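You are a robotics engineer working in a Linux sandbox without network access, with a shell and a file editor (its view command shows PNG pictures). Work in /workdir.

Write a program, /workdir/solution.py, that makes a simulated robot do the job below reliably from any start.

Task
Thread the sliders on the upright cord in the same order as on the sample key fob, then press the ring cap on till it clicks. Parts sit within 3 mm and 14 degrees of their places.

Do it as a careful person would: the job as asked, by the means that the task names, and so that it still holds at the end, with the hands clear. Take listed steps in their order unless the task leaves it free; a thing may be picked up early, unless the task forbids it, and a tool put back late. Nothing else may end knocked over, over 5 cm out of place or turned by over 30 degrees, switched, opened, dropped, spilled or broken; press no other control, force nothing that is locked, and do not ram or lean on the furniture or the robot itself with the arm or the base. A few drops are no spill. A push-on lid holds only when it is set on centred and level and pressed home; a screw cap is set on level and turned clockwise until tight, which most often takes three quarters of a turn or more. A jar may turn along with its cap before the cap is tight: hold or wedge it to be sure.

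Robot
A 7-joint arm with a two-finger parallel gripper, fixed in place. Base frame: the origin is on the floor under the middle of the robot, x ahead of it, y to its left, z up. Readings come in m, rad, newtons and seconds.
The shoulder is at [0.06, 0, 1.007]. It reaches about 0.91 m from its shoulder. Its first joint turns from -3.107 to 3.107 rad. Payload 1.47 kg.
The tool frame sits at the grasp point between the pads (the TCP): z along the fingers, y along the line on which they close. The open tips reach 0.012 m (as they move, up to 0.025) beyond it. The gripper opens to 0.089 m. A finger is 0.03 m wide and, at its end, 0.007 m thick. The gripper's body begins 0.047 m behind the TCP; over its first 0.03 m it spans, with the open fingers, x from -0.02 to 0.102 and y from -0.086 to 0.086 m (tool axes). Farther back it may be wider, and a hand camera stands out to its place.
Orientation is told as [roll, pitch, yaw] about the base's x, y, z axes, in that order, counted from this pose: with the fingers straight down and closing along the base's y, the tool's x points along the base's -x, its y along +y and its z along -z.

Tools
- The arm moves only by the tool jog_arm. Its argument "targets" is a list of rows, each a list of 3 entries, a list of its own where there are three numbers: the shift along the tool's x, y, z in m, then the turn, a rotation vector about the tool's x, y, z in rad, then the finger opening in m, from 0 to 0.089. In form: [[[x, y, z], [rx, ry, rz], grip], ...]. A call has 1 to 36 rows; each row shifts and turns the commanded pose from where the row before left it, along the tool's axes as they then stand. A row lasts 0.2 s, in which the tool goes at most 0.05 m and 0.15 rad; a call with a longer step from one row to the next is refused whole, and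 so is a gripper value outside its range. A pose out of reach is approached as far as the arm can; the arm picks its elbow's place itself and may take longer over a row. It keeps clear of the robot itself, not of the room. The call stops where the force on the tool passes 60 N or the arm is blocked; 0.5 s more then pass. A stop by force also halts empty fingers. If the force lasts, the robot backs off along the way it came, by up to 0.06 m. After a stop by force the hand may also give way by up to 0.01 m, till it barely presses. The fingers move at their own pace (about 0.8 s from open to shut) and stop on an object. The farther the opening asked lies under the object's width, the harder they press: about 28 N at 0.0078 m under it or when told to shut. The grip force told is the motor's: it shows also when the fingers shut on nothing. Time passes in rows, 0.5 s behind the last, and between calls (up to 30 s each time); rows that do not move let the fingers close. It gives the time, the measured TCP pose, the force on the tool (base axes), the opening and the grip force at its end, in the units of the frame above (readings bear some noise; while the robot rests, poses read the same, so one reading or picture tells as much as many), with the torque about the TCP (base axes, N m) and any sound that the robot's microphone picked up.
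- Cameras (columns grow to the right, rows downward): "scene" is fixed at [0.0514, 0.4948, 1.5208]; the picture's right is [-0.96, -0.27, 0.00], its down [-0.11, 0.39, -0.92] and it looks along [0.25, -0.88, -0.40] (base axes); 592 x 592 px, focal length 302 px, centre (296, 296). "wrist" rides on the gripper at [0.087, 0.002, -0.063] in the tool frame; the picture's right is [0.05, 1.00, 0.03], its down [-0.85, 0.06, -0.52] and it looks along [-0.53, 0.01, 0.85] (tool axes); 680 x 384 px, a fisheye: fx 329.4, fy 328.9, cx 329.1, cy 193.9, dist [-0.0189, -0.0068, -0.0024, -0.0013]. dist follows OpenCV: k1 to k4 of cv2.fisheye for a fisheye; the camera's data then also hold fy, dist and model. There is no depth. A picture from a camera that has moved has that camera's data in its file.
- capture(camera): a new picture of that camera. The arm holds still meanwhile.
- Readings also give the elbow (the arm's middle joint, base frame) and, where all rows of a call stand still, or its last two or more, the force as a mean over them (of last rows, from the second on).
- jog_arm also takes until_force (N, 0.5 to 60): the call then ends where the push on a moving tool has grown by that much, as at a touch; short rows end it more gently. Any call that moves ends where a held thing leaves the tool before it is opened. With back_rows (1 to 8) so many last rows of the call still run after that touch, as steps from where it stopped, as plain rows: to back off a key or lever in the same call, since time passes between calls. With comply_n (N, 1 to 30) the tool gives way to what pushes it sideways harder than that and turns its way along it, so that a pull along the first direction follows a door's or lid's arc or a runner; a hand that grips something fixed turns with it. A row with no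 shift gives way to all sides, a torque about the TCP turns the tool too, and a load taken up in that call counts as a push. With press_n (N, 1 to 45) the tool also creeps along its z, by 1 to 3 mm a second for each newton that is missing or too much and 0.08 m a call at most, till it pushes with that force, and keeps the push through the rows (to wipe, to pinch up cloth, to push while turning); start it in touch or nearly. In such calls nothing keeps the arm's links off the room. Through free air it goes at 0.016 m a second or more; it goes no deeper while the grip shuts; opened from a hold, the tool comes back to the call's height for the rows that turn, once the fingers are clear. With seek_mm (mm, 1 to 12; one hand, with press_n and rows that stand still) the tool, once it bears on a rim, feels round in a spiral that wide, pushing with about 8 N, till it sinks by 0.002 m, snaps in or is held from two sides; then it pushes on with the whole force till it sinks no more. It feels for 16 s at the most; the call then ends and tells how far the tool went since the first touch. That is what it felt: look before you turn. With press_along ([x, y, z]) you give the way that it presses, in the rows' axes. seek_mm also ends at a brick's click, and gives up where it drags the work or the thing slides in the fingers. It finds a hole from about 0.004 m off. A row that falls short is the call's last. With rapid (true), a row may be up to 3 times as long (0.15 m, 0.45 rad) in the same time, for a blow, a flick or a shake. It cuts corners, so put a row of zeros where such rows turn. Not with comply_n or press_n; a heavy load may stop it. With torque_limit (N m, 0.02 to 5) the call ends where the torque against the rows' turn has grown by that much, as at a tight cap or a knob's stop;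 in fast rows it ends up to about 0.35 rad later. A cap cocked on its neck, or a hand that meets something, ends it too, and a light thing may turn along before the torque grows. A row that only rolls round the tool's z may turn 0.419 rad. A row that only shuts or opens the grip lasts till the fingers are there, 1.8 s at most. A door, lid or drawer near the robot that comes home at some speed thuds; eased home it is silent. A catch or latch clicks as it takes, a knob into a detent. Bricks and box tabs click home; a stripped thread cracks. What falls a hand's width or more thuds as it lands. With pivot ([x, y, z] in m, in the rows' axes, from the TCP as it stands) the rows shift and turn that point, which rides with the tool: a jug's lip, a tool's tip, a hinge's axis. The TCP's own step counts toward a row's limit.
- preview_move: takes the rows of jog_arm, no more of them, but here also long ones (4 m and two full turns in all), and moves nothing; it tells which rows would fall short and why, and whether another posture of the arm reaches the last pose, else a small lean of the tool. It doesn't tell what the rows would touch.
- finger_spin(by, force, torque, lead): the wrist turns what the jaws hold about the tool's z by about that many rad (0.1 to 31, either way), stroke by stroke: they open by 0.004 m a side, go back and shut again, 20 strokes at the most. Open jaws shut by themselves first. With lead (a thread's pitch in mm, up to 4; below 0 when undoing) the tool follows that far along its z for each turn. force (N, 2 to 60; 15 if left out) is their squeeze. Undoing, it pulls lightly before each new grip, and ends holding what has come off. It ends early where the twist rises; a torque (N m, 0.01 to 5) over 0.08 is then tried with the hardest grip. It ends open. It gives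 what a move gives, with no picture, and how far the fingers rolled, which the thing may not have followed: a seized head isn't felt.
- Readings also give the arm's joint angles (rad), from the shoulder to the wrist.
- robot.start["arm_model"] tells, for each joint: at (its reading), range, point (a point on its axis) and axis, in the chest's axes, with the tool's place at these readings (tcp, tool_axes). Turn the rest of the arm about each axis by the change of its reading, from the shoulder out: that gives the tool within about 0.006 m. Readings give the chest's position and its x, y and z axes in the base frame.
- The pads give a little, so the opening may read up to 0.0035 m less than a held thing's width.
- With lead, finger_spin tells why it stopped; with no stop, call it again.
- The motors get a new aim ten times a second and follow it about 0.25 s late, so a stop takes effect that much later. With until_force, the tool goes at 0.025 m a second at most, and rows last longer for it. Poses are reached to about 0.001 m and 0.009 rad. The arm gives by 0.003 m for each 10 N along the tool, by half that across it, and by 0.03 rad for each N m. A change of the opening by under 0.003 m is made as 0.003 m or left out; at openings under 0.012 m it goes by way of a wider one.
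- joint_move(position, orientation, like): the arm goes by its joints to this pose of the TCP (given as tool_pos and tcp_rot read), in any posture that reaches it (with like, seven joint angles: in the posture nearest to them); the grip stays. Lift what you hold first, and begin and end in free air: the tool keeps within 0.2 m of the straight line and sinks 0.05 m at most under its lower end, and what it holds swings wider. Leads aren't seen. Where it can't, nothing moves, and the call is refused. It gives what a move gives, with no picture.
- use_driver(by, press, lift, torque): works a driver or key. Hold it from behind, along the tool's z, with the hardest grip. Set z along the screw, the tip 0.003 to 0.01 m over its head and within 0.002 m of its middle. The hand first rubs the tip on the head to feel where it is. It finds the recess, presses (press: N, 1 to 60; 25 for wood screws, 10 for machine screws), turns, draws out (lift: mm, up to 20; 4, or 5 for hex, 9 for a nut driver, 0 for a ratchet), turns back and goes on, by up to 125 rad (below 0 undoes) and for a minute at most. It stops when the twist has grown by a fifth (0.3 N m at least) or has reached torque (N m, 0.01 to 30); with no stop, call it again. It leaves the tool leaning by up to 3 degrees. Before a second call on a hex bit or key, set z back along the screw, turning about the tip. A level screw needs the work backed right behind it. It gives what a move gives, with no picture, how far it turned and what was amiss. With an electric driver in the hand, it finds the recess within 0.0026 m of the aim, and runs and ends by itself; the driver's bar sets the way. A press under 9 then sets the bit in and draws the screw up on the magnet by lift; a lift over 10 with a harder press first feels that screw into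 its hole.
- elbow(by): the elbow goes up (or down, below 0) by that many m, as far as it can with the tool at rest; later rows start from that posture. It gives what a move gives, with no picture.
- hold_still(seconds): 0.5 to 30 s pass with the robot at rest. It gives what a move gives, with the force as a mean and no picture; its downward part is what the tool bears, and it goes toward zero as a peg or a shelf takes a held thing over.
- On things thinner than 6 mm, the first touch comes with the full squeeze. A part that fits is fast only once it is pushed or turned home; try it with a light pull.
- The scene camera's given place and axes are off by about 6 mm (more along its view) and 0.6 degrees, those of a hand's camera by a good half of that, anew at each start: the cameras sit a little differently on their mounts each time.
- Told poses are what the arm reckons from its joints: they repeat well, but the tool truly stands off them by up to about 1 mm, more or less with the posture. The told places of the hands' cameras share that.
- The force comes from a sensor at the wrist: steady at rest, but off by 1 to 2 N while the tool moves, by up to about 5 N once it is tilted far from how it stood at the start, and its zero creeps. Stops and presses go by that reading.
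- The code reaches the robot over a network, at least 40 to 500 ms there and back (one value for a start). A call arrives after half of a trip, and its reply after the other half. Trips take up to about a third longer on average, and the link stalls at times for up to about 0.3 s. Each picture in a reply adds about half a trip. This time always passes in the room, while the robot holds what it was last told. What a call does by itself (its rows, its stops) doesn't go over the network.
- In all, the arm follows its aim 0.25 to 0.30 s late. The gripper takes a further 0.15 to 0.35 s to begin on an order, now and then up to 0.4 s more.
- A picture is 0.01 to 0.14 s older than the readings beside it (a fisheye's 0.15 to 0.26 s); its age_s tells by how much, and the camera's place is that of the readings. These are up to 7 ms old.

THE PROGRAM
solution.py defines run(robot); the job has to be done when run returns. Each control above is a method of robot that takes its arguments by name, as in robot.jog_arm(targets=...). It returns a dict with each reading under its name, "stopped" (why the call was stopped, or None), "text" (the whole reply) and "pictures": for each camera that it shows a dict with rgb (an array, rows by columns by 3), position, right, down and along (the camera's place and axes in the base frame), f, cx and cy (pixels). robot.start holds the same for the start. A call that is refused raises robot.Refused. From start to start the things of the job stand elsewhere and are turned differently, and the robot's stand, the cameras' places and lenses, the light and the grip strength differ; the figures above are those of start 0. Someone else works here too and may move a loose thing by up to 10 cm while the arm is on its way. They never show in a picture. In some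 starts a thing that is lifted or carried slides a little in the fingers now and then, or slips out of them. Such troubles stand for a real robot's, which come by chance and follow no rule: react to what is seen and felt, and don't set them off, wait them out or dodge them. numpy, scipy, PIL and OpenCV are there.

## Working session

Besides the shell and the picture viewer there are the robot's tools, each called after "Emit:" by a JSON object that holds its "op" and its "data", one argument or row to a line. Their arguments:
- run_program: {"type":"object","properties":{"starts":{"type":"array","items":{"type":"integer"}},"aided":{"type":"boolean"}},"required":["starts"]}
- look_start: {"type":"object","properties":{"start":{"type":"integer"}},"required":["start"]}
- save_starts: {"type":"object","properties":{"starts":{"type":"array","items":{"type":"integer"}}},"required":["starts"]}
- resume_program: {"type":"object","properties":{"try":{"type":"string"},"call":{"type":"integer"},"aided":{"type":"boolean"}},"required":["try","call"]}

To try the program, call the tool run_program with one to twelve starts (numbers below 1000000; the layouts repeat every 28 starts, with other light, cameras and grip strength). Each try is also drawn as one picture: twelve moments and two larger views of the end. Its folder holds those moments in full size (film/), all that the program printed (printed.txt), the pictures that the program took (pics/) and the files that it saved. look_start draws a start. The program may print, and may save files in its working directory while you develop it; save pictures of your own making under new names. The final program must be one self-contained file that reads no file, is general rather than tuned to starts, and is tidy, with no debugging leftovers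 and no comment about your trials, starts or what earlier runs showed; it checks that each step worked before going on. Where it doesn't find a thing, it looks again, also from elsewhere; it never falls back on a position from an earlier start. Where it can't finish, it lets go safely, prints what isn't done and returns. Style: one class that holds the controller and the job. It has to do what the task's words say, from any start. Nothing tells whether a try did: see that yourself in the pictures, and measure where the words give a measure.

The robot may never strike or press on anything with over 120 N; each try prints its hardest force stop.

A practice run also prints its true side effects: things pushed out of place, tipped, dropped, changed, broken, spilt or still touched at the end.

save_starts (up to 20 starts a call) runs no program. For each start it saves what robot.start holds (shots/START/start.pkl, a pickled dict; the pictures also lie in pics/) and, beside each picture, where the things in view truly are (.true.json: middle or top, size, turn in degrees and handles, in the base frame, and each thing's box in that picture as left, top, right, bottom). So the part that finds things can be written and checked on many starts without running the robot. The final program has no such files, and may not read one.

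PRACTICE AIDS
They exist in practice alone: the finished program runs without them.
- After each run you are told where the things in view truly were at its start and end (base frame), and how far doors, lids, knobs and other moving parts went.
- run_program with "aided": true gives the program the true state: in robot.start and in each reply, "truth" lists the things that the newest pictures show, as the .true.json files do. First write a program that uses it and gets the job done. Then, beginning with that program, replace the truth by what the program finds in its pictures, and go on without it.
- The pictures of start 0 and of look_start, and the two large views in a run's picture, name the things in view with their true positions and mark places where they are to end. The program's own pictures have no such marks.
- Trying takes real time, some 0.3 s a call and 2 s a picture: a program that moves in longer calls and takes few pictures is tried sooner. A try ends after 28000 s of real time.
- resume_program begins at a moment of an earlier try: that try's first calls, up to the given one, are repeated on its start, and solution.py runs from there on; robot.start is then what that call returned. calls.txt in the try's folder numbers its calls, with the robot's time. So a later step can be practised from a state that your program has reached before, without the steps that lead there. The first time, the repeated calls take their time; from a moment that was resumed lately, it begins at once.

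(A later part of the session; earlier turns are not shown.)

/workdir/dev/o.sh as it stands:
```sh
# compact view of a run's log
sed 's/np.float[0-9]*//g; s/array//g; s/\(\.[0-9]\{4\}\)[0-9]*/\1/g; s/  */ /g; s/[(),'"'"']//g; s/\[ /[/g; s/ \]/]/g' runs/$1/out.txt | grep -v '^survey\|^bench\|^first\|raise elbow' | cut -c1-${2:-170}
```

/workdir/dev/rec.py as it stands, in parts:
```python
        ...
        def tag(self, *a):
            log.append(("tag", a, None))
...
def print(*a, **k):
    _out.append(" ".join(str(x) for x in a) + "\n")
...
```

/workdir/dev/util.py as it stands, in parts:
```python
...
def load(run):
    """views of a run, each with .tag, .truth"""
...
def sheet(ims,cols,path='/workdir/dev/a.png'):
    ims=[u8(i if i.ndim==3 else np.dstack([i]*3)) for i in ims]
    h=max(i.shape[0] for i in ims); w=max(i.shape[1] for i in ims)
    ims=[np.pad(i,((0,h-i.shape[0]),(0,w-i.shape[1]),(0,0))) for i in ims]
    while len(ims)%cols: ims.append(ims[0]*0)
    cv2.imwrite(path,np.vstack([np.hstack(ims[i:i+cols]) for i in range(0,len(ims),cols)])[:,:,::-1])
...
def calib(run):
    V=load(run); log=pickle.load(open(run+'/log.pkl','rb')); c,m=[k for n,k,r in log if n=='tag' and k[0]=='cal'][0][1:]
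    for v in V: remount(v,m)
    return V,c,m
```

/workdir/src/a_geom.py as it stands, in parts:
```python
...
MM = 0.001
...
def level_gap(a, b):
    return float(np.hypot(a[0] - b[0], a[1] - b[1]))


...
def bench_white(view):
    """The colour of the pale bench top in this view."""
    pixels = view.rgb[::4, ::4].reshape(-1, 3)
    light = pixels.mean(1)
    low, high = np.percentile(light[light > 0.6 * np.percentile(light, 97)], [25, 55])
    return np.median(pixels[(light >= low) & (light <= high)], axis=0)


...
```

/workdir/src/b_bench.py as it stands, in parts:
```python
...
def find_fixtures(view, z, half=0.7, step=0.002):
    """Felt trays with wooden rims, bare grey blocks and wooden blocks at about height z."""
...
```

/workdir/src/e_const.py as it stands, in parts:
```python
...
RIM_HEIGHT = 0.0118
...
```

```bash
cd /workdir && cat src/a_geom.py src/b_bench.py src/c_cord.py
```

```text
"""Threads sliders onto an upright cord in the sample's order and presses the ring cap on."""
from itertools import islice, product
from types import SimpleNamespace as Record

import cv2
import numpy as np
from scipy import ndimage
from scipy.optimize import least_squares
from scipy.spatial.transform import Rotation

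MM = 0.001
UP = np.array([0.0, 0.0, 1.0])
FINGERS_DOWN = np.diag([-1.0, 1.0, -1.0])


# ---------------------------------------------------------------- geometry

def turn(vector):
    return cv2.Rodrigues(np.array(vector, float))[0]


def turn_of(matrix):
    return Rotation.from_matrix(matrix).as_rotvec()


def heading(yaw):
    return np.array([np.cos(yaw), np.sin(yaw), 0.0])


def bearing(vector):
    return float(np.arctan2(vector[1], vector[0]))


def wrap(angle, period=2 * np.pi):
    return (angle + period / 2) % period - period / 2


def unit(vectors):
    return vectors / np.maximum(np.linalg.norm(vectors, axis=-1, keepdims=True), 1e-12)


def level_gap(a, b):
    return float(np.hypot(a[0] - b[0], a[1] - b[1]))


def at_height(point, z):
    return np.array([point[0], point[1], z])


def tool_axes(yaw, lean=0.0):
    """Tool axes with the camera facing along yaw; lean swings the fingers that way."""
    return turn(UP * yaw) @ turn([0, -lean, 0]) @ FINGERS_DOWN


# ---------------------------------------------------------------- camera

def make_view(picture):
    axes = np.array([picture["right"], picture["down"], picture["along"]], float).T
    axes = Rotation.from_matrix(axes).as_matrix()
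    place = np.array(picture["position"], float)
    return Record(rgb=np.asarray(picture["rgb"])[..., :3].astype(np.float32),
                  pos=place, axes=axes, told_pos=place, told_axes=axes,
                  focal=np.array([picture["f"], picture.get("fy", picture["f"])]),
                  centre=np.array([picture["cx"], picture["cy"]]),
                  dist=np.array(picture["dist"], float))


def remount(view, error):
    """Corrects a view's pose by the mount error (shift and turn, in camera axes)."""
    view.pos = view.told_pos + view.told_axes @ error[:3]
    view.axes = view.told_axes @ turn(error[3:])
    return view


def lens_gain(view, angle):
    return np.polyval([*view.dist[::-1], 1.0], np.minimum(angle, 1.3) ** 2)


def project(view, points):
    local = (np.asarray(points) - view.pos) @ view.axes
    off_axis = np.maximum(np.hypot(local[..., 0], local[..., 1]), 1e-12)
    angle = np.arctan2(off_axis, local[..., 2])
    radius = angle * lens_gain(view, angle)
    return local[..., :2] * (radius / off_axis)[..., None] * view.focal + view.centre


def colours(view, pixels, image=None):
    pixels = np.asarray(pixels, np.float32)
    grid = pixels if pixels.ndim == 3 else pixels.reshape(1, -1, 2)
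    image = view.rgb if image is None else image
    found = cv2.remap(image, grid, None, cv2.INTER_LINEAR, borderMode=cv2.BORDER_REPLICATE)
    return found.reshape(pixels.shape[:-1] + image.shape[2:])


def in_picture(view, pixels, margin=1):
    size = np.array(view.rgb.shape[1::-1])
    inside = ((pixels >= margin) & (pixels <= size - 1 - margin)).all(-1)
    return inside & (np.linalg.norm((pixels - view.centre) / view.focal, axis=-1) < 0.97)


def level_grid(centre, half, step):
    """Points of a level square; columns run along x, rows along y."""
    ticks = np.arange(-half, half + step / 2, step)
    x, y = np.meshgrid(ticks, ticks)
    return np.stack([x, y, 0 * x], -1) + centre


def upright_grid(view, foot, half, height, step):
    """Points of an upright sheet through foot that faces the camera; rows run upward."""
    across = unit(np.cross(UP, foot - view.pos))
    side, rise = np.meshgrid(np.arange(-half, half + step / 2, step), np.arange(0, height, step))
    return foot + side[..., None] * across + rise[..., None] * UP


def unwarp(view, grid):
    pixels = project(view, grid)
    return colours(view, pixels), in_picture(view, pixels)


def bench_white(view):
    """The colour of the pale bench top in this view."""
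    pixels = view.rgb[::4, ::4].reshape(-1, 3)
    light = pixels.mean(1)
    low, high = np.percentile(light[light > 0.6 * np.percentile(light, 97)], [25, 55])
    return np.median(pixels[(light >= low) & (light <= high)], axis=0)


def disc(radius):
    return cv2.getStructuringElement(cv2.MORPH_ELLIPSE, (2 * radius + 1, 2 * radius + 1))


def opened(mask, radius):
    return cv2.morphologyEx(mask.astype(np.uint8), cv2.MORPH_OPEN, disc(radius)) > 0


def closed(mask, radius):
    return cv2.morphologyEx(mask.astype(np.uint8), cv2.MORPH_CLOSE, disc(radius)) > 0


def grown(mask, radius):
    return cv2.dilate(mask.astype(np.uint8), disc(radius)) > 0


def blobs(mask, least):
    count, labels, stats, _ = cv2.connectedComponentsWithStats(mask.astype(np.uint8))
    return [labels == i for i in range(1, count) if stats[i, cv2.CC_STAT_AREA] >= least]


def hull_mask(mask):
    hull = cv2.convexHull(cv2.findNonZero(mask.astype(np.uint8)))
    return cv2.fillConvexPoly(np.zeros(mask.shape, np.uint8), hull, 1) > 0


def oblong(mask, grid):
    """The smallest rectangle round a blob of a level grid; yaw is that of its long side."""
    step = grid[0, 1, 0] - grid[0, 0, 0]
    (x, y), (a, b), degrees = cv2.minAreaRect(cv2.findNonZero(mask.astype(np.uint8)))
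    return Record(pos=grid[0, 0] + np.array([x, y, 0]) * step,
                  size=(np.array([max(a, b), min(a, b)]) + 1) * step,
                  yaw=np.radians(degrees) + (np.pi / 2 if b > a else 0),
                  fill=mask.sum() / ((a + 1) * (b + 1)))


# ---------------------------------------------------------------- the bench and its fixtures

def bench_height(first, second, heights):
    """The height of the level plane on which two views agree best, and how well they do."""
    middle = (first.pos + second.pos) / 2
    scores = []
    for z in heights:
        drop = middle[2] - z
        grid = level_grid(at_height(middle, z), 1.2 * drop, drop / 150)
        (a, seen_a), (b, seen_b) = unwarp(first, grid), unwarp(second, grid)
        seen = ~grown(~(seen_a & seen_b), 6)
        a, b = (cv2.GaussianBlur(p.mean(2), (0, 0), 1) - cv2.GaussianBlur(p.mean(2), (0, 0), 4)
                for p in (a, b))
        scores.append(unit(a[seen]) @ unit(b[seen]))
    return float(heights[np.argmax(scores)]), max(scores)


def find_fixtures(view, z, half=0.7, step=0.002):
    """Felt trays with wooden rims, bare grey blocks and wooden blocks at about height z."""
    grid = level_grid(at_height(view.pos, z), half, step)
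    image, seen = unwarp(view, grid)
    image = cv2.GaussianBlur(image, (0, 0), 0.7) / bench_white(view)
    light = image.mean(2)
    warmth = (image[..., 0] - image[..., 2]) / (light + 0.05)
    wood = seen & (warmth > 0.25) & (light > 0.2) & (image[..., 1] > image[..., 2])
    grey = seen & (warmth < 0.12) & (warmth > -0.38) & (light > 0.2) & (light < 0.66)
    dark = ~seen | (light < 0.2)
    cells = lambda length: max(1, round(length / step))
    on_bench = lambda hull: (light[grown(hull, cells(0.024)) & ~grown(hull, cells(0.008))] > 0.62).mean() > 0.4
    found = []
    for blob in blobs(opened(grey, cells(0.006)), 0.003 / step ** 2):
        hull = hull_mask(blob)
        thing = oblong(hull, grid)
        if thing.fill < 0.8 or blob.sum() < 0.7 * hull.sum() or thing.size[0] > 0.27:
            continue
        border = grown(hull, cells(0.006)) & ~grown(hull, cells(0.002))
        rimmed = grown(wood, cells(0.006))[border].mean()
        thing.whole = grown(opened(dark, cells(0.004)), cells(0.004))[border].mean() < 0.15
        if rimmed > 0.55 and thing.size[1] > 0.07:
            thing.kind = "tray"
        elif on_bench(hull) and 0.07 < thing.size[0] < 0.15 and 0.05 < thing.size[1] < 0.12:
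            thing.kind = "stand"
        else:
            continue
        found.append(thing)
    for blob in blobs(closed(opened(wood, cells(0.006)), cells(0.012)), 0.0012 / step ** 2):
        near = wood & grown(blob, cells(0.03))
        parts = [b for b in blobs(closed(near, 1), 1) if (b & blob).any()]
        hull = hull_mask(np.any(parts, axis=0))
        thing = oblong(hull, grid)
        if 0.055 < thing.size[0] < 0.14 and 0.035 < thing.size[1] < 0.11 and thing.fill > 0.7:
            if on_bench(hull):
                thing.kind, thing.whole = "sample", True
                found.append(thing)
    for thing in found:
        thing.slant = level_gap(thing.pos, view.pos) / (view.pos[2] - z)
    return found


# ---------------------------------------------------------------- outlines, and the cord

CORD_HEIGHT = 0.1274
CORD_SECTION = np.array([10.15, 6.1]) * MM


def loop(length, width, z, power=3.3, count=32):
    """A rounded oblong in the part's frame: x along its length, z along its hole."""
    angles = (np.arange(count) + 0.5) * 2 * np.pi / count
    circle = np.stack([np.cos(angles), np.sin(angles)], -1)
    radius = (np.abs(circle) ** power).sum(1, keepdims=True) ** (-1 / power)
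    return np.c_[circle * radius * [length / 2, width / 2], np.full(count, z)]


def cord_solid(length):
    """The cord's end, with its origin in the middle of the tip."""
    return np.vstack([loop(*CORD_SECTION * 0.78, 0), loop(*CORD_SECTION, -1.5 * MM),
                      loop(*CORD_SECTION, -length)])


def placed(thing, points):
    return thing.pos + thing.scale * points @ thing.axes.T


def nudged(thing, shift=(0, 0, 0), swing=(0, 0, 0), growth=0.0):
    return Record(**{**vars(thing), "pos": thing.pos + shift, "axes": turn(swing) @ thing.axes,
                     "scale": thing.scale + growth})


def outline(view, thing, solid, spacing=2.0):
    """Points (thing's frame) along a convex solid's outline, and their outward picture normals."""
    rays = placed(thing, solid) - view.pos
    sight = unit(rays.mean(0))
    right = unit(np.cross(view.axes[:, 1], sight))
    flat = rays @ np.array([right, np.cross(sight, right)]).T / (rays @ sight)[:, None] * view.focal
    order = cv2.convexHull(flat.astype(np.float32), returnPoints=False)[:, 0]
    order = np.r_[order, order[0]]
    arc = np.r_[0, np.cumsum(np.linalg.norm(np.diff(flat[order], axis=0), axis=1))]
    marks = np.arange(0, arc[-1], spacing)
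    before, points, after = (np.stack([np.interp((marks + d) % arc[-1], arc, c)
                                       for c in solid[order].T], -1) for d in (-1, 0, 1))
    tangent = unit(project(view, placed(thing, after)) - project(view, placed(thing, before)))
    return points, np.c_[tangent[:, 1], -tangent[:, 0]]


def cord_outline(view, cord, length):
    points, normals = outline(view, cord, cord_solid(length + MM), 1.0)
    keep = (points[:, 2] > -length) & ((points[:, 2] > -0.008) | (np.arange(len(points)) % 3 == 0))
    return points[keep], normals[keep]


def spot_cord(view, cord, length, radius):
    """The pixel at which the cord's tip shows near its expected place, and a 0..1 certainty."""
    points, normals = cord_outline(view, cord, length)
    pixels = project(view, placed(cord, points))
    light = cv2.GaussianBlur(view.rgb.mean(2), (0, 0), 0.8) / bench_white(view).mean()
    size = (2 * radius + 1,) * 2
    votes = []
    for pixel, normal in zip(pixels, normals):
        core, inside, outside = (cv2.getRectSubPix(light, size, tuple(pixel + d * normal))
                                 for d in (-4.0, -1.8, 1.8))
        inside = np.maximum(core, inside)
        votes.append(np.clip((outside - inside) / (outside + inside + 0.05) / 0.25, 0, 1)
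                     * np.clip((0.42 - core) / 0.14, 0, 1))
    votes, end = np.array(votes), points[:, 2] > -0.002
    score = (votes[end].mean(0) + votes.mean(0)) / 2
    _, best, _, where = cv2.minMaxLoc(cv2.GaussianBlur(score, (0, 0), 0.7))
    return project(view, cord.pos) + where - radius, best


def cord_edges(view, cord, length, search):
    """Outline points of the cord with the normals and pixels of the dark edges found at them."""
    points, normals = cord_outline(view, cord, length)
    pixels = project(view, placed(cord, points))
    steps = np.arange(-search - 2, search + 2.01, 0.1)
    light = colours(view, pixels[:, None] + steps[:, None] * normals[:, None]).mean(2)
    rise = ndimage.gaussian_filter1d(light, 6, axis=1, order=1) * 10
    contrast = rise / (light + 10)
    peak = (rise > np.roll(rise, 1, 1)) & (rise >= np.roll(rise, -1, 1)) & (np.abs(steps) <= search)
    best = np.argmax(contrast * peak, axis=1)
    good = ((contrast * peak).max(1) > 0.1) & in_picture(view, pixels, 4)
    return points[good], normals[good], (pixels + steps[best, None] * normals)[good]


def edge_misses(view, thing, edges):
    points, normals, pixels = edges
    return ((project(view, placed(thing, points)) - pixels) * normals).sum(1)


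def fit_cord(views, cord, length, leeway, mount_error, calibrate=False, radius=40):
    """Fits the cord, and with calibrate also the camera's mount, to the views that show it.

    leeway: how far the cord's place (3), turn (3) and scale may differ from those given.
    Returns the cord and the mount error; the cord is None if it wasn't found.
    """
    spots = [(view, *spot_cord(view, cord, length, radius)) for view in views]
    spots = [(view, pixel) for view, pixel, certainty in spots if certainty > 0.5]
    if 2 * len(spots) <= len(views):
        return None, mount_error
    views = [view for view, _ in spots]
    spread = np.r_[leeway, np.repeat([0.004, 0.008], 3) * calibrate, 0.2]

    def apply(x):
        x = x * spread
        for view in views:
            remount(view, mount_error + x[7:13])
        return nudged(cord, x[:3], x[3:6], x[6]), x[13]

    def tip_misses(x):
        trial = apply(x)[0]
        return np.concatenate([project(view, trial.pos) - pixel for view, pixel in spots] + [x / 2])

    def outline_misses(x):
        trial, halo = apply(x)
        return np.concatenate([edge_misses(v, trial, e) + halo for v, e in zip(views, edges)] + [x / 2])

    x = least_squares(tip_misses, np.zeros(14), loss="soft_l1", max_nfev=40).x
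    for search in (3.5, 2.0, 1.5):
        trial = apply(x)[0]
        edges = [cord_edges(view, trial, length, search) for view in views]
        fit = least_squares(outline_misses, x, loss="soft_l1", f_scale=0.3, max_nfev=12)
        x = fit.x
    found = apply(x)[0]
    found.halo = x[13] * spread[13]  #DBG
    found.miss = np.median(np.abs(fit.fun[:-14])) if len(fit.fun) > 14 else np.inf
    agree = [spot_cord(view, found, length, 1)[1] > 0.45 for view in views]
    sound = found.miss < 0.5 and np.mean(agree) > 0.7
    return found if sound else None, mount_error + (x * spread)[7:13]
```

```bash
cd /workdir && cat src/d_parts.py src/e_read.py src/f_arm.py; cat dev/util.py
```

```text
# ---------------------------------------------------------------- sliders and cap

CERAMICS = ("teal", "blue", "red", "white")
SIZES = {"silver": np.array([14.6, 10.8, 10.3]) * MM,
         "copper": np.array([14.6, 10.8, 16.5]) * MM,
         "cap": np.array([14.6, 10.8, 15.0]) * MM,
         **{kind: np.array([19.2, 15.4, 12.4]) * MM for kind in CERAMICS}}
HOLE = np.array([11.8, 7.8]) * MM
CAP_HEIGHT = 25.2 * MM
RING_RADIUS, RING_WIRE = 4.9 * MM, 1.0 * MM


def part_solid(kind):
    """A part's body, with its origin in the middle of its foot."""
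    length, width, height = SIZES[kind]
    if kind not in CERAMICS:
        return np.vstack([loop(length, width, z) for z in (0.3 * MM, height - 0.3 * MM)])
    return np.vstack([loop(length - inset, width - inset, z)
                      for inset, rise in np.array([[4.0, 0.0], [1.4, 0.8], [0.0, 3.0]]) * MM
                      for z in (rise, height - rise)])


def curve_normals(view, thing, points):
    """Outward picture normals of a closed convex curve."""
    pixels = project(view, placed(thing, points))
    tangent = unit(np.roll(pixels, -1, 0) - np.roll(pixels, 1, 0))
    normals = np.c_[tangent[:, 1], -tangent[:, 0]]
    return normals * np.sign((normals * (pixels - pixels.mean(0))).sum())


def part_contours(view, part):
    """Edge points of a part, their normals, and which of them border its dark hole."""
    length, width, height = SIZES[part.kind]
    sight = unit(view.pos - part.pos) @ part.axes
    contours = [(*outline(view, part, part_solid(part.kind)), False)]
    face = height if sight[2] > 0 else 0.0
    if abs(sight[2]) > 0.3:
        if part.kind != "cap" or sight[2] < 0:
            rim = loop(*HOLE, face, count=40)
            contours.append((rim, curve_normals(view, part, rim), True))
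        if part.kind not in CERAMICS and abs(sight[2]) < 0.997:
            rim = loop(length, width, abs(face - 0.3 * MM), count=48)
            near = rim[:, :2] @ sight[:2] > 0
            contours.append((rim[near], curve_normals(view, part, rim)[near], False))
    if part.kind == "cap":
        angles = np.linspace(-0.3, np.pi + 0.3, 16)
        spoke = np.c_[np.cos(angles), 0 * angles, np.sin(angles)]
        wire = (CAP_HEIGHT - RING_WIRE - RING_RADIUS) * UP + RING_RADIUS * spoke
        side = unit(np.cross(np.cross(spoke, [0, 1, 0]), sight)) * RING_WIRE
        for edge in (wire + side, wire - side):
            normals = unit(project(view, placed(part, edge)) - project(view, placed(part, wire)))
            contours.append((edge, normals, False))
    return (np.vstack([c[0] for c in contours]), np.vstack([c[1] for c in contours]),
            np.concatenate([np.full(len(c[0]), c[2]) for c in contours]))


def edge_strength(inside, outside, hole):
    """0..1 for the colour step across an edge; a hole has to be darker than its rim."""
    step = np.sqrt(((outside - inside) ** 2).mean(-1)) / ((outside + inside).mean(-1) / 4 + 40)
    step = np.where(hole & ((outside - inside).sum(-1) < 0), 0, step)
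    return step / (step + 0.35)


def spot_part(view, part, yaws, radius):
    """Tries turns about the upright and level shifts; gives the best match with its score."""
    middle = placed(part, UP * SIZES[part.kind][2] / 2)
    smooth = cv2.GaussianBlur(view.rgb, (0, 0), 0.6)
    shifts = np.stack(np.meshgrid(*[np.arange(-radius, radius + 1)] * 2), -1).reshape(-1, 2)
    best = None
    for yaw in yaws:
        trial = nudged(part, middle + turn(yaw * UP) @ (part.pos - middle) - part.pos, yaw * UP)
        points, normals, hole = part_contours(view, trial)
        pixels = project(view, placed(trial, points))[:, None] + shifts
        scores = edge_strength(colours(view, pixels - normals[:, None], smooth),
                               colours(view, pixels + normals[:, None], smooth), hole[:, None]).mean(0)
        if best is None or scores.max() > best.score:
            best, shift = trial, shifts[scores.argmax()]
            best.score = float(scores.max())
    gain = (project(view, middle + MM * np.eye(3)[:2]) - project(view, middle)).T / MM
    return nudged(best, np.r_[np.linalg.solve(gain, shift), 0])


def part_edges(view, part, search):
    """The edges found near a part's contours, and how strong each is."""
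    points, normals, hole = part_contours(view, part)
    pixels = project(view, placed(part, points))
    steps = np.arange(-search, search + 0.01, 0.1)
    probes = pixels[:, None] + steps[:, None] * normals[:, None]
    smooth = cv2.GaussianBlur(view.rgb, (0, 0), 0.6)
    inside, outside = (colours(view, probes + d * normals[:, None], smooth) for d in (-0.7, 0.7))
    step = np.linalg.norm(outside - inside, axis=-1)
    peak = (step > np.roll(step, 1, 1)) & (step >= np.roll(step, -1, 1)) & (np.abs(steps) < search - 0.05)
    strength = edge_strength(inside, outside, hole[:, None]) * peak
    best = np.argmax(strength * np.exp(-(steps / search) ** 2 / 2), axis=1)
    weights = strength[np.arange(len(best)), best] * in_picture(view, pixels, 3)
    return (points, normals, pixels + steps[best, None] * normals), weights


def fit_part(views, part, freedoms):
    """Refines a part's pose. Each row of freedoms is a likely change: shift (3) and turn (3)."""
    x = np.zeros(len(freedoms))
    apply = lambda x: nudged(part, (x @ freedoms)[:3], (x @ freedoms)[3:])

    def misses(x):
        trial = apply(x)
        return np.concatenate([edge_misses(view, trial, edges) * weights
                               for view, (edges, weights) in zip(views, found)] + [x / 3])

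    for search in (3.0, 2.0, 1.5):
        found = [part_edges(view, apply(x), search) for view in views]
        x = least_squares(misses, x, loss="soft_l1", f_scale=0.2, max_nfev=8).x
    result = apply(x)
    result.scores = [float(part_edges(view, result, 1.0)[1].mean()) for view in views]
    result.score = min(result.scores)
    return result


def resting_freedoms(rise=0.0):
    return np.diag([0.002, 0.002, rise, 0, 0, 0.15])[[0, 1, 2, 5]]



# ---------------------------------------------------------------- telling parts apart

def tints(image):
    """Masks of the glazes and of copper in a colour-balanced image."""
    hue, saturation, value = cv2.split(cv2.cvtColor(image.astype(np.float32), cv2.COLOR_RGB2HSV))
    tinted = (saturation > 0.28) & (value * saturation > 0.09)
    return {"teal": tinted & (hue > 130) & (hue < 203), "blue": tinted & (hue >= 203) & (hue < 275),
            "red": tinted & ((hue > 315) | (hue < 11)), "copper": tinted & (hue >= 11) & (hue < 50)}


def likeness(view, part, white):
    """0..1 for how well the colours of an upright part's top suit its kind."""
    length, width, height = SIZES[part.kind]
    ring = lambda size: colours(view, project(view, placed(part, loop(*size, height))[None])) / white
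    warm = lambda masks: (masks["red"] | masks["copper"]).mean()
    outer = np.array([length, width])
    rim = ring(outer - 2.6 * MM if part.kind in CERAMICS else (outer + HOLE) / 2)
    masks = tints(rim)
    plain = ~np.any(list(masks.values()), axis=0)
    hollow = (ring(HOLE * 0.45).max(2) < 0.26).mean()
    return {"teal": masks["teal"].mean(), "blue": masks["blue"].mean(), "red": warm(masks) ** 2,
            "copper": warm(masks) * (1 - warm(tints(ring(outer + 2.6 * MM))) ** 3),
            "white": (plain & (rim.mean(2) > 0.55)).mean(), "silver": plain.mean() * hollow,
            "cap": plain.mean() * (1 - hollow) ** 2}[part.kind]


def identify(view, place, floor_z, scale, white):
    """The upright part that best explains what shows at a place."""
    sight = (place - view.pos) / (place[2] - view.pos[2])
    guesses = []
    for kinds in (CERAMICS, ("silver",), ("copper",), ("cap",)):
        top = place + sight * (floor_z + SIZES[kinds[0]][2] * scale - place[2])
        part = Record(kind=kinds[0], pos=at_height(top, floor_z), axes=np.eye(3), scale=scale)
        radius = int(0.005 * view.focal[0] / np.linalg.norm(place - view.pos))
        part = fit_part([view], spot_part(view, part, np.arange(0, np.pi, 0.22), radius), resting_freedoms())
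        for kind in kinds:
            guess = Record(**{**vars(part), "kind": kind})
            guess.score *= likeness(view, guess, white)
            guesses.append(guess)
    guesses.sort(key=lambda g: -g.score); guesses[0].second = guesses[1].kind, round(guesses[1].score, 2)  #DBG
    return max(guesses, key=lambda guess: guess.score)


def inset(tray, points):
    """How far inside a tray's rim the points lie."""
    return (tray.size / 2 - np.abs((points - tray.pos) @ turn(UP * tray.yaw))[..., :2]).min(-1)


def find_parts(view, tray, floor_z, scale):
    """All that lies in a tray; what is no upright part has no kind."""
    step = 0.0005
    grid = level_grid(at_height(tray.pos, floor_z + 0.011), 0.125, step)
    image, seen = unwarp(view, grid)
    seen &= inset(tray, grid) > 0.003
    white = np.median(image[seen], axis=0) / FELT_COLOUR
    ratio = cv2.GaussianBlur(image, (0, 0), 0.8) / white / FELT_COLOUR
    odd = closed(seen & ((ratio.max(2) > 1.35) | (ratio.min(2) < 0.55)), 3).astype(np.float32)
    parts = []
    while len(parts) < 14:
        _, most, _, (column, row) = cv2.minMaxLoc(cv2.GaussianBlur(odd, (0, 0), 0.005 / step))
        if most < 0.25:
            break
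        part = identify(view, grid[row, column], floor_z, scale, white)
        if part.score < 0.2:
            part = Record(kind=None, pos=at_height(grid[row, column], floor_z), was=part)
        parts.append(part)
        cv2.circle(odd, (column, row), int(0.0125 / step), 0, -1)
    return parts


def column_shares(view, foot, scale):
    """For each height step of an upright column, how much it looks like each kind of part."""
    face = foot + 0.003 * heading(bearing(view.pos - foot))
    grid = upright_grid(view, face, 0.0036 * scale, 0.135 * scale, COLUMN_STEP * scale)
    image, seen = unwarp(view, grid)
    image = image / bench_white(view)
    masks = tints(cv2.GaussianBlur(image, (0, 0), 1.0))
    light = np.log(image.mean(2) + 0.1)
    rise, across = (cv2.blur(np.abs(slope), (7, 7)) for slope in np.gradient(light))
    dark = cv2.blur(image.max(2), (5, 5)) < 0.24
    plain = ~np.any(list(masks.values()), axis=0) & ~dark
    rough = np.clip((rise + across - 0.02) / 0.025, 0, 1)
    speckled = np.clip(2 * across / (rise + 0.01) - 0.8, 0, 1)
    red, copper, crystals = masks["red"], masks["copper"], plain * rough * (0.6 + 0.4 * speckled)
    masks.update(white=plain * (1 - 0.7 * rough), cord=dark, crystals=crystals, red=red + 0.5 * copper,
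                 silver=plain * (0.4 + rough * (0.6 - 0.3 * speckled)) + 0.3 * copper,
                 copper=0.7 * copper + 0.3 * red + crystals)
    return {kind: (mask * seen).mean(1) for kind, mask in masks.items()}


def column_rows(length):
    return int(round(length / COLUMN_STEP))


def read_column(shares):
    """The sliders that best explain a full column, from the bottom up, each with its rows."""
    stacks = []
    base, height = column_rows(CORD_HEIGHT - CORD_FREE), column_rows(CORD_FREE - CAP_SOCKET)
    for start in range(base - 6, base + 9):
        best = {start: (0.0, [])}
        for row, kind in product(range(start, start + height), SLIDERS):
            end = row + column_rows(SIZES[kind][2])
            if row in best and end <= start + height + 8:
                middle = slice(row + 6, end - 6)
                total = best[row][0] + shares[kind][middle].mean() * (end - row)
                if total >= best.get(end, (0.0,))[0]:
                    best[end] = total, best[row][1] + [(kind, middle)]
        stacks += [(total / (end - start), stack) for end, (total, stack) in best.items()
                   if end >= start + height - 8]
    read_column.stacks = stacks  #DBG
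    return max(stacks, key=lambda scored: scored[0])[1]


def sparkle(view, part, side):
    """How pale one wide face of a copper slider is against the felt beside it."""
    _, width, height = SIZES["copper"]
    face = np.array([[x, side * (width / 2 + MM / 2), z]
                     for x in np.linspace(-3, 3, 13) * MM for z in np.linspace(0.25, 0.75, 17) * height])
    pale = colours(view, project(view, placed(part, face)))[:, 2]
    felt = colours(view, project(view, placed(part, loop(0.04, 0.04, 0.0))))[:, 2]
    return np.percentile(pale, 80) / np.median(felt)


def tall_clutter(views, points):
    """Those of the points behind which no view shows the pale bench."""
    votes, free = np.zeros(len(points)), np.zeros(len(points), bool)
    for view in views:
        pale = ~grown((view.rgb / bench_white(view)).min(2) < 0.62, 2)
        pixels = project(view, points)
        seen = in_picture(view, pixels)
        columns, rows = np.round(pixels[seen]).astype(int).T
        free[seen] |= pale[rows, columns]
        votes += seen
    return points[~free & (votes >= 4)]

# ---------------------------------------------------------------- the arm's model

def make_arm(start):
    """Joint axes and link lengths in the base frame."""
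    model = start["arm_model"]
    origin, chest = np.array(start["chest position"]), np.array(start["chest axes"])
    points = origin + np.array(model["point"]) @ chest
    axes = unit(np.array(model["axis"]) @ chest)
    tcp = origin + np.array(model["tcp"]) @ chest
    return Record(at=np.array(model["at"]), limits=np.array(model["range"]), points=points,
                  axes=axes, tcp=tcp, tool=(np.array(model["tool_axes"]) @ chest).T,
                  shoulder=points[1],
                  span=np.linalg.norm(points[3] - points[1]) + np.linalg.norm(points[5] - points[3]),
                  hand=(tcp - points[5]) @ axes[6],
                  crank=np.linalg.norm(np.cross(tcp - points[5], axes[6])))


def spare_reach(arm, pos, axes):
    """How much farther the wrist could stretch at this tool pose."""
    local = (pos - arm.hand * axes[:, 2] - arm.shoulder) @ axes
    return arm.span - np.hypot(np.hypot(local[0], local[1]) - arm.crank, local[2])


def forward(arm, joints):
    """Tool place, tool axes and Jacobian at these joint angles."""
    rot, shift, points, axes = np.eye(3), np.zeros(3), [], []
    for point, axis, angle in zip(arm.points, arm.axes, joints - arm.at):
        points.append(rot @ point + shift)
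        axes.append(rot @ axis)
        rot = rot @ turn(axis * angle)
        shift = points[-1] - rot @ point
    pos = rot @ arm.tcp + shift
    return pos, rot @ arm.tool, np.hstack([np.cross(axes, pos - np.array(points)), axes]).T


def wrist_twist(arm, pos, axes):
    """About what the last joint reads at this pose when the elbow is up."""
    return wrap(bearing(pos - arm.hand * axes[:, 2] - arm.shoulder) - bearing(axes[:, 1]) - np.pi / 2)


def posture(arm, pos, axes):
    """Joint angles with the elbow up that reach this pose, or None."""
    azimuth = bearing(pos - arm.shoulder)
    twist = wrist_twist(arm, pos, axes)
    moving = [0, 1, 3, 4, 5, 6]
    for swivel in np.sign(twist) * np.array([0.0, 0.4, 0.8]):
        joints = np.array([azimuth - swivel / 2, 0.5, swivel, 1.4, 0.0, 1.3, twist])
        for _ in range(40):
            place, tool, jacobian = forward(arm, joints)
            miss = np.r_[pos - place, turn_of(axes @ tool.T)]
            if np.abs(miss).max() < 1e-4:
                if (np.abs(joints - arm.limits.mean(1)) < np.ptp(arm.limits, axis=1) / 2 - 0.12).all():
                    return joints
                break
            change = np.linalg.lstsq(jacobian[:, moving], miss, rcond=None)[0]
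            joints[moving] += change * min(1.0, 0.3 / np.abs(change).max())
    return None



def clearance(points, pos, axes, opening):
    """How far the points lie from the pads, and from the rest of the hand."""
    local = (points - pos) @ axes
    local[:, 1] = np.abs(local[:, 1])
    taper = 0.62 * np.clip(FINGERTIP - local[:, 2], 0, 0.04)
    finger = np.c_[np.abs(local[:, 0]) - PAD_HALF, local[:, 2] - FINGERTIP,
                   np.maximum(opening / 2 - local[:, 1] - 0.005, local[:, 1] - opening / 2 - 0.0072 - taper)]
    boxes = np.array([[(-0.02, -0.07, -0.047), (0.02, 0.07, -0.012)],
                      [(-0.045, -0.08, -0.25), (0.045, 0.08, -0.047)],
                      [(0.0, -0.055, -0.16), (0.11, 0.055, -0.047)]])
    body = np.maximum(boxes[:, :1] - local, local - boxes[:, 1:])
    return [(np.linalg.norm(np.maximum(outside, 0), axis=-1) + np.minimum(outside.max(-1), 0)).min()
            for outside in (finger, body)]


def fence(thing, size, heights):
    """Points round the upright sides of an oblong thing."""
    corners = np.array([[1, 1], [-1, 1], [-1, -1], [1, -1], [1, 1]]) * size / 2
    edge = np.vstack([np.linspace(a, b, int(np.linalg.norm(b - a) / 0.004) + 2)
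                      for a, b in zip(corners, corners[1:])]) @ turn(UP * thing.yaw)[:, :2].T
    return np.vstack([edge + at_height(thing.pos, z) for z in heights])


def post(foot, diameter, height):
    """Points round an upright round thing."""
    return np.vstack([foot + loop(diameter, diameter, z, 2, 12)
                      for z in np.linspace(0, height, int(height / 0.012) + 2)])
import pickle,glob,os,sys,time,re
def load_src(files=None):
    return ''.join(open(f).read() for f in (files or sorted(glob.glob('/workdir/src/*.py'))))
exec(load_src())
def load(run):
    """views of a run, each with .tag, .truth"""
    log=pickle.load(open(run+'/log.pkl','rb')); V=[]; tag=('start',); last=log[0][2]; n=0
    for name,kw,r in log:
        if name=='tag': tag=kw; continue
        if name!='start': n+=1
        if isinstance(r,str): continue
        if 'tool_pos' in r: last=r
        if 'wrist' in r.get('pictures',{}):
            v=make_view(r['pictures']['wrist']); v.tag=tag; v.truth=r.get('truth'); v.call=n
            v.tool_pos=np.array(last['tool_pos']); v.tool_axes=Rotation.from_euler('xyz',last['tcp_rot']).as_matrix()@FINGERS_DOWN; v.width=last['gripper_width']
            V.append(v)
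    return V
def truth(V,name):
    return [t for v in V for t in (v.truth or []) if name in t['name']]
def u8(im): return np.ascontiguousarray(np.clip(im,0,255).astype(np.uint8))
def sheet(ims,cols,path='/workdir/dev/a.png'):
    ims=[u8(i if i.ndim==3 else np.dstack([i]*3)) for i in ims]
    h=max(i.shape[0] for i in ims); w=max(i.shape[1] for i in ims)
    ims=[np.pad(i,((0,h-i.shape[0]),(0,w-i.shape[1]),(0,0))) for i in ims]
    while len(ims)%cols: ims.append(ims[0]*0)
    cv2.imwrite(path,np.vstack([np.hstack(ims[i:i+cols]) for i in range(0,len(ims),cols)])[:,:,::-1])
def crop(v,c,r,size=200,pts=(),text=None,gamma=1):
    k=size/(2*r); M=np.array([[k,0,size/2-k*c[0]],[0,k,size/2-k*c[1]]])
    im=u8(255*(np.clip(cv2.warpAffine(v.rgb,M,(size,size),flags=cv2.INTER_CUBIC),0,255)/255)**gamma)
    for P,col in zip(pts,[(0,255,0),(255,0,255),(255,255,0),(0,255,255)]):
        for p in np.reshape(P,(-1,2)):
            q=np.round(M@[p[0],p[1],1]).astype(int)
            if 0<=q[0]<size and 0<=q[1]<size: im[q[1],q[0]]=col
    if text: cv2.putText(im,text,(2,11),0,.38,(255,255,0),1)
    return im
def calib(run):
    V=load(run); log=pickle.load(open(run+'/log.pkl','rb')); c,m=[k for n,k,r in log if n=='tag' and k[0]=='cal'][0][1:]
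    for v in V: remount(v,m)
    return V,c,m
```

```bash
cd /workdir && ls runs | tail -12; ls runs/015_start119; sh dev/o.sh 015_start119 150 | head -50; cat dev/cal.py; python3 - <<'E'
import pickle
log=pickle.load(open('runs/015_start118/log.pkl','rb'))
L=[l for l in log if l[0]!='tag']
for n,k,r in L[-3:]:
    print(n,{a:b for a,b in k.items() if a!='targets'},len(k.get('targets',[])), r['text'][:900] if r is L[-1][2] else (r['gripper_width'],r['finger_force'],r['force']))
print(L[-1][2].keys())
E
```

```text
012_start123
013_start112
014_start112
014_start118
014_start120
014_start125
014_start127
015_start112
015_start114
015_start118
015_start119
015_start120
calls.txt
film
film.png
log.pkl
out.txt
pics
printed.txt
solution.py
cord [0.7286 -0.0747 0.9201] [-0.009 -0.003 1.] 0.9701 0.2917 [0.5 1. 0.6 -1.9 -3.4 3.6]
 ! 69.8 stopped in row 14: the force on the tool changed by as much as was asked; the commanded pose now lies on the rows line as far along as the too
tiptouch 0.9 0.0
scan 0.0005 [white 0.62 red 0.46 teal 0.46 blue 0.35 silver 0.57]
scan inf [teal 0.47 cap 0.36 silver 0.55 copper 0.35]
 ! 113.6 stopped in row 10: the force on the tool changed by as much as was asked; the commanded pose now lies on the rows line as far along as the to
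felt 2.3 [0.04 0.34 1.38] 0.8037
sample [silver 0.75 teal 0.93 white 0.97 copper 0.96 red 0.99 teal 1.0 silver 0.85]
ADD silver 140.0
scan 0.0003 [teal 0.44 red 0.47 white 0.58 blue 0.36 silver 0.57]
 close 0.16 silver 0.64 teal 0.0 [-0.5 0.5 0.] -2
 grasp True 0.04 lean -0.0 w 0.0104 0.0194 [0. 0. 0.0265] twist 1.01
 settle [0.28 0.24]
 shut 0.0104 [0. 0.0003 -0.0002] [-0.21 0.53 0.18]
 cord now [0.25 0.38 -0.] twist 1.4
 settle [-0.07 -0.31]
 in True [0.24 0.1 -6.15] [-0.3 0.5 -0.1]
 seated silver 0.8025 0.0601 0.7469
ADD teal 196.7
scan 0.0003 [red 0.43 teal 0.47 blue 0.42 white 0.57]
 close 0.16 teal 0.53 silver 0.02 [-0.7 -0.6 0.] -1
 grasp True 2.53 lean 0.2 w 0.0184 0.0274 [0.0014 0. 0.0318] twist -0.38
 settle [0.27 0.26]
 shut 0.0184 [-0.0004 0.0004 0.0017] [-0.09 0.65 0.35]
 cord now [0.62 -0.13 0.] twist 2.77
 settle [1.35 0.12]
 settle [-0.45 0.32]
 settle [0.35 0.52]
 settle [0.35 0.62]
 settle [-0.35 -0.08]
 in True [-0.19 0.11 -6.04] [-0.1 0.5 0.]
 seated teal 0.8393 0.1800 0.0
ADD white 265.9
scan 0.0002 [red 0.45 blue 0.34 white 0.61]
 close 0.16 white 0.64 silver 0.29 [0.1 0.3 0.] 2
 grasp True 0.15 lean -0.0 w 0.0148 0.0238 [0. 0. 0.029] twist 1.43
 settle [-0.59 -0.81]
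 settle [0.01 0.69]
 shut 0.0 [0.0007 0. -0.0001] [-0.01 0.76 0.03]
Trying again: the fingers did not close on the white part.
 seated white 0.0 1.0 0.0
ADD white 306.7
scan 0.0001 [red 0.46 white 0.61 blue 0.37]
 close 0.16 white 0.64 silver 0.27 [-0.1 0.4 0.] -1
 grasp True 0.04 lean -0.0 w 0.0148 0.0238 [0. 0. 0.0265] twist 1.42
 settle [-0.19 0.89]
 settle [0.31 -0.21]
 shut 0.0148 [-0.0002 -0.0002 -0.] [-0.09 0.7 0.22]
 cord now [-0.12 0.33 -0.] twist 1.44
 settle [0.45 0.77]
exec(open('/workdir/dev/util.py').read())
for run in sorted(glob.glob('runs/'+sys.argv[1]+'*')):
    V,c,m=calib(run); t=truth(V,'upright')[0]; out=open(run+'/out.txt').read(); O=[]
    for v in V:
        if v.tag[0]=='over':
            g,cord=v.tag[1:]; h=Record(pos=v.tool_pos+v.tool_axes@g.hold,axes=v.tool_axes@g.part_axes,scale=c.scale); mid=placed(h,UP*.006)
            p=min([t for t in v.truth if g.kind in t['name']] or [dict(centre=mid*np.nan)],key=lambda t:np.linalg.norm(t['centre']-mid))
            O.append('%.0f'%((p['centre']-mid)@heading(bearing(v.tool_axes[:,1])-np.pi/2)*1e3))
    now=np.array([[float(x) for x in s.split()] for s in re.findall(r'cord now \[(.*?)\]',out)]).reshape(-1,3)
    print(run[9:],'tip err',np.round((c.pos-at_height(t['centre'],t['foot_top_z'][1]))*1e3,1),re.findall(r'tiptouch.*|felt \S+',out),'scale %.3f %.3f'%(c.scale,np.ptp(t['foot_top_z'])/.119),'hold x',' '.join(O),'now',np.abs(now).max(0,initial=0)[:2])
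jog_arm {} 3 (0.004, 0.0, [-0.3, 0.1, 0.3])
jog_arm {} 3 (0.0, 22.4, [-0.6, -0.4, 3.1])
jog_arm {} 21 t: 101.3
tool_pos: [0.371, 0.4165, 0.8928]
tcp_rot: [0.002, -0.002, -2.216]
force: [0.1, -0.1, 0.1]
ft_torque: [0.0, 0.02, 0.0]
gripper_width: 0.004
finger_force: 0.0
joint angles: [0.572, 0.262, 0.384, 1.955, -0.12, 0.949, 0.089]
elbow: [0.1531, 0.083, 1.277]
joints allow a turn about the tool's z of: [2.967, -3.665]
chest position: [0.0, -0.0001, 1.0071]
chest axes: [[1.0, 0.0, 0.0], [0.0, 1.0, 0.0], [0.0, 0.0, 1.0]]
stopped in row 3: the held thing left the tool; the commanded pose is now the measured one
dict_keys(['stopped', 'text', 't', 'tool_pos', 'tcp_rot', 'force', 'ft_torque', 'gripper_width', 'finger_force', 'joint angles', 'elbow', "joints allow a turn about the tool's z of", 'chest position', 'chest axes', 'stopped in row 3', 'truth', 'pictures'])
```

```bash
cd /workdir && python3 - <<'E'
exec(open('dev/util.py').read())
V,c,m=calib('runs/015_start119')
S=[v for v in V if v.tag[0]=='scan']
for v in S[:5]:
    t=v.tag[1]
    F=find_fixtures(v,0.7965+RIM_HEIGHT,0.24,MM)
    print(np.round(t.size,3),round(v.pos[2]-.7965,3),[(f.kind,np.round(f.size,3).tolist(),round(level_gap(f.pos,t.pos),3)) for f in F], bench_white(v))
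sheet([S[1].rgb,S[2].rgb],2)
E
grep -c "scan inf" runs/01[245]*/out.txt
```

```text
[0.207 0.121] 0.225 [('stand', [0.101, 0.084], 0.201), ('tray', [0.206, 0.121], 0.001)] [174. 168. 159.]
[0.148 0.124] 0.225 [('sample', [0.097, 0.078], 0.179)] [176. 168. 159.]
[0.148 0.124] 0.33 [('tray', [0.148, 0.124], 0.0), ('stand', [0.105, 0.082], 0.203), ('sample', [0.091, 0.074], 0.178)] [180. 172. 162.]
[0.148 0.124] 0.225 [('tray', [0.197, 0.147], 0.037), ('sample', [0.097, 0.078], 0.179)] [171. 164. 155.]
[0.148 0.124] 0.333 [('tray', [0.14, 0.123], 0.007), ('sample', [0.083, 0.073], 0.174)] [185. 178. 169.]
runs/012_start112/out.txt:0
runs/012_start123/out.txt:0
runs/014_start112/out.txt:0
runs/014_start118/out.txt:0
runs/014_start120/out.txt:0
runs/014_start125/out.txt:0
runs/014_start127/out.txt:0
runs/015_start112/out.txt:0
runs/015_start114/out.txt:0
runs/015_start118/out.txt:0
runs/015_start119/out.txt:1
runs/015_start120/out.txt:0
```

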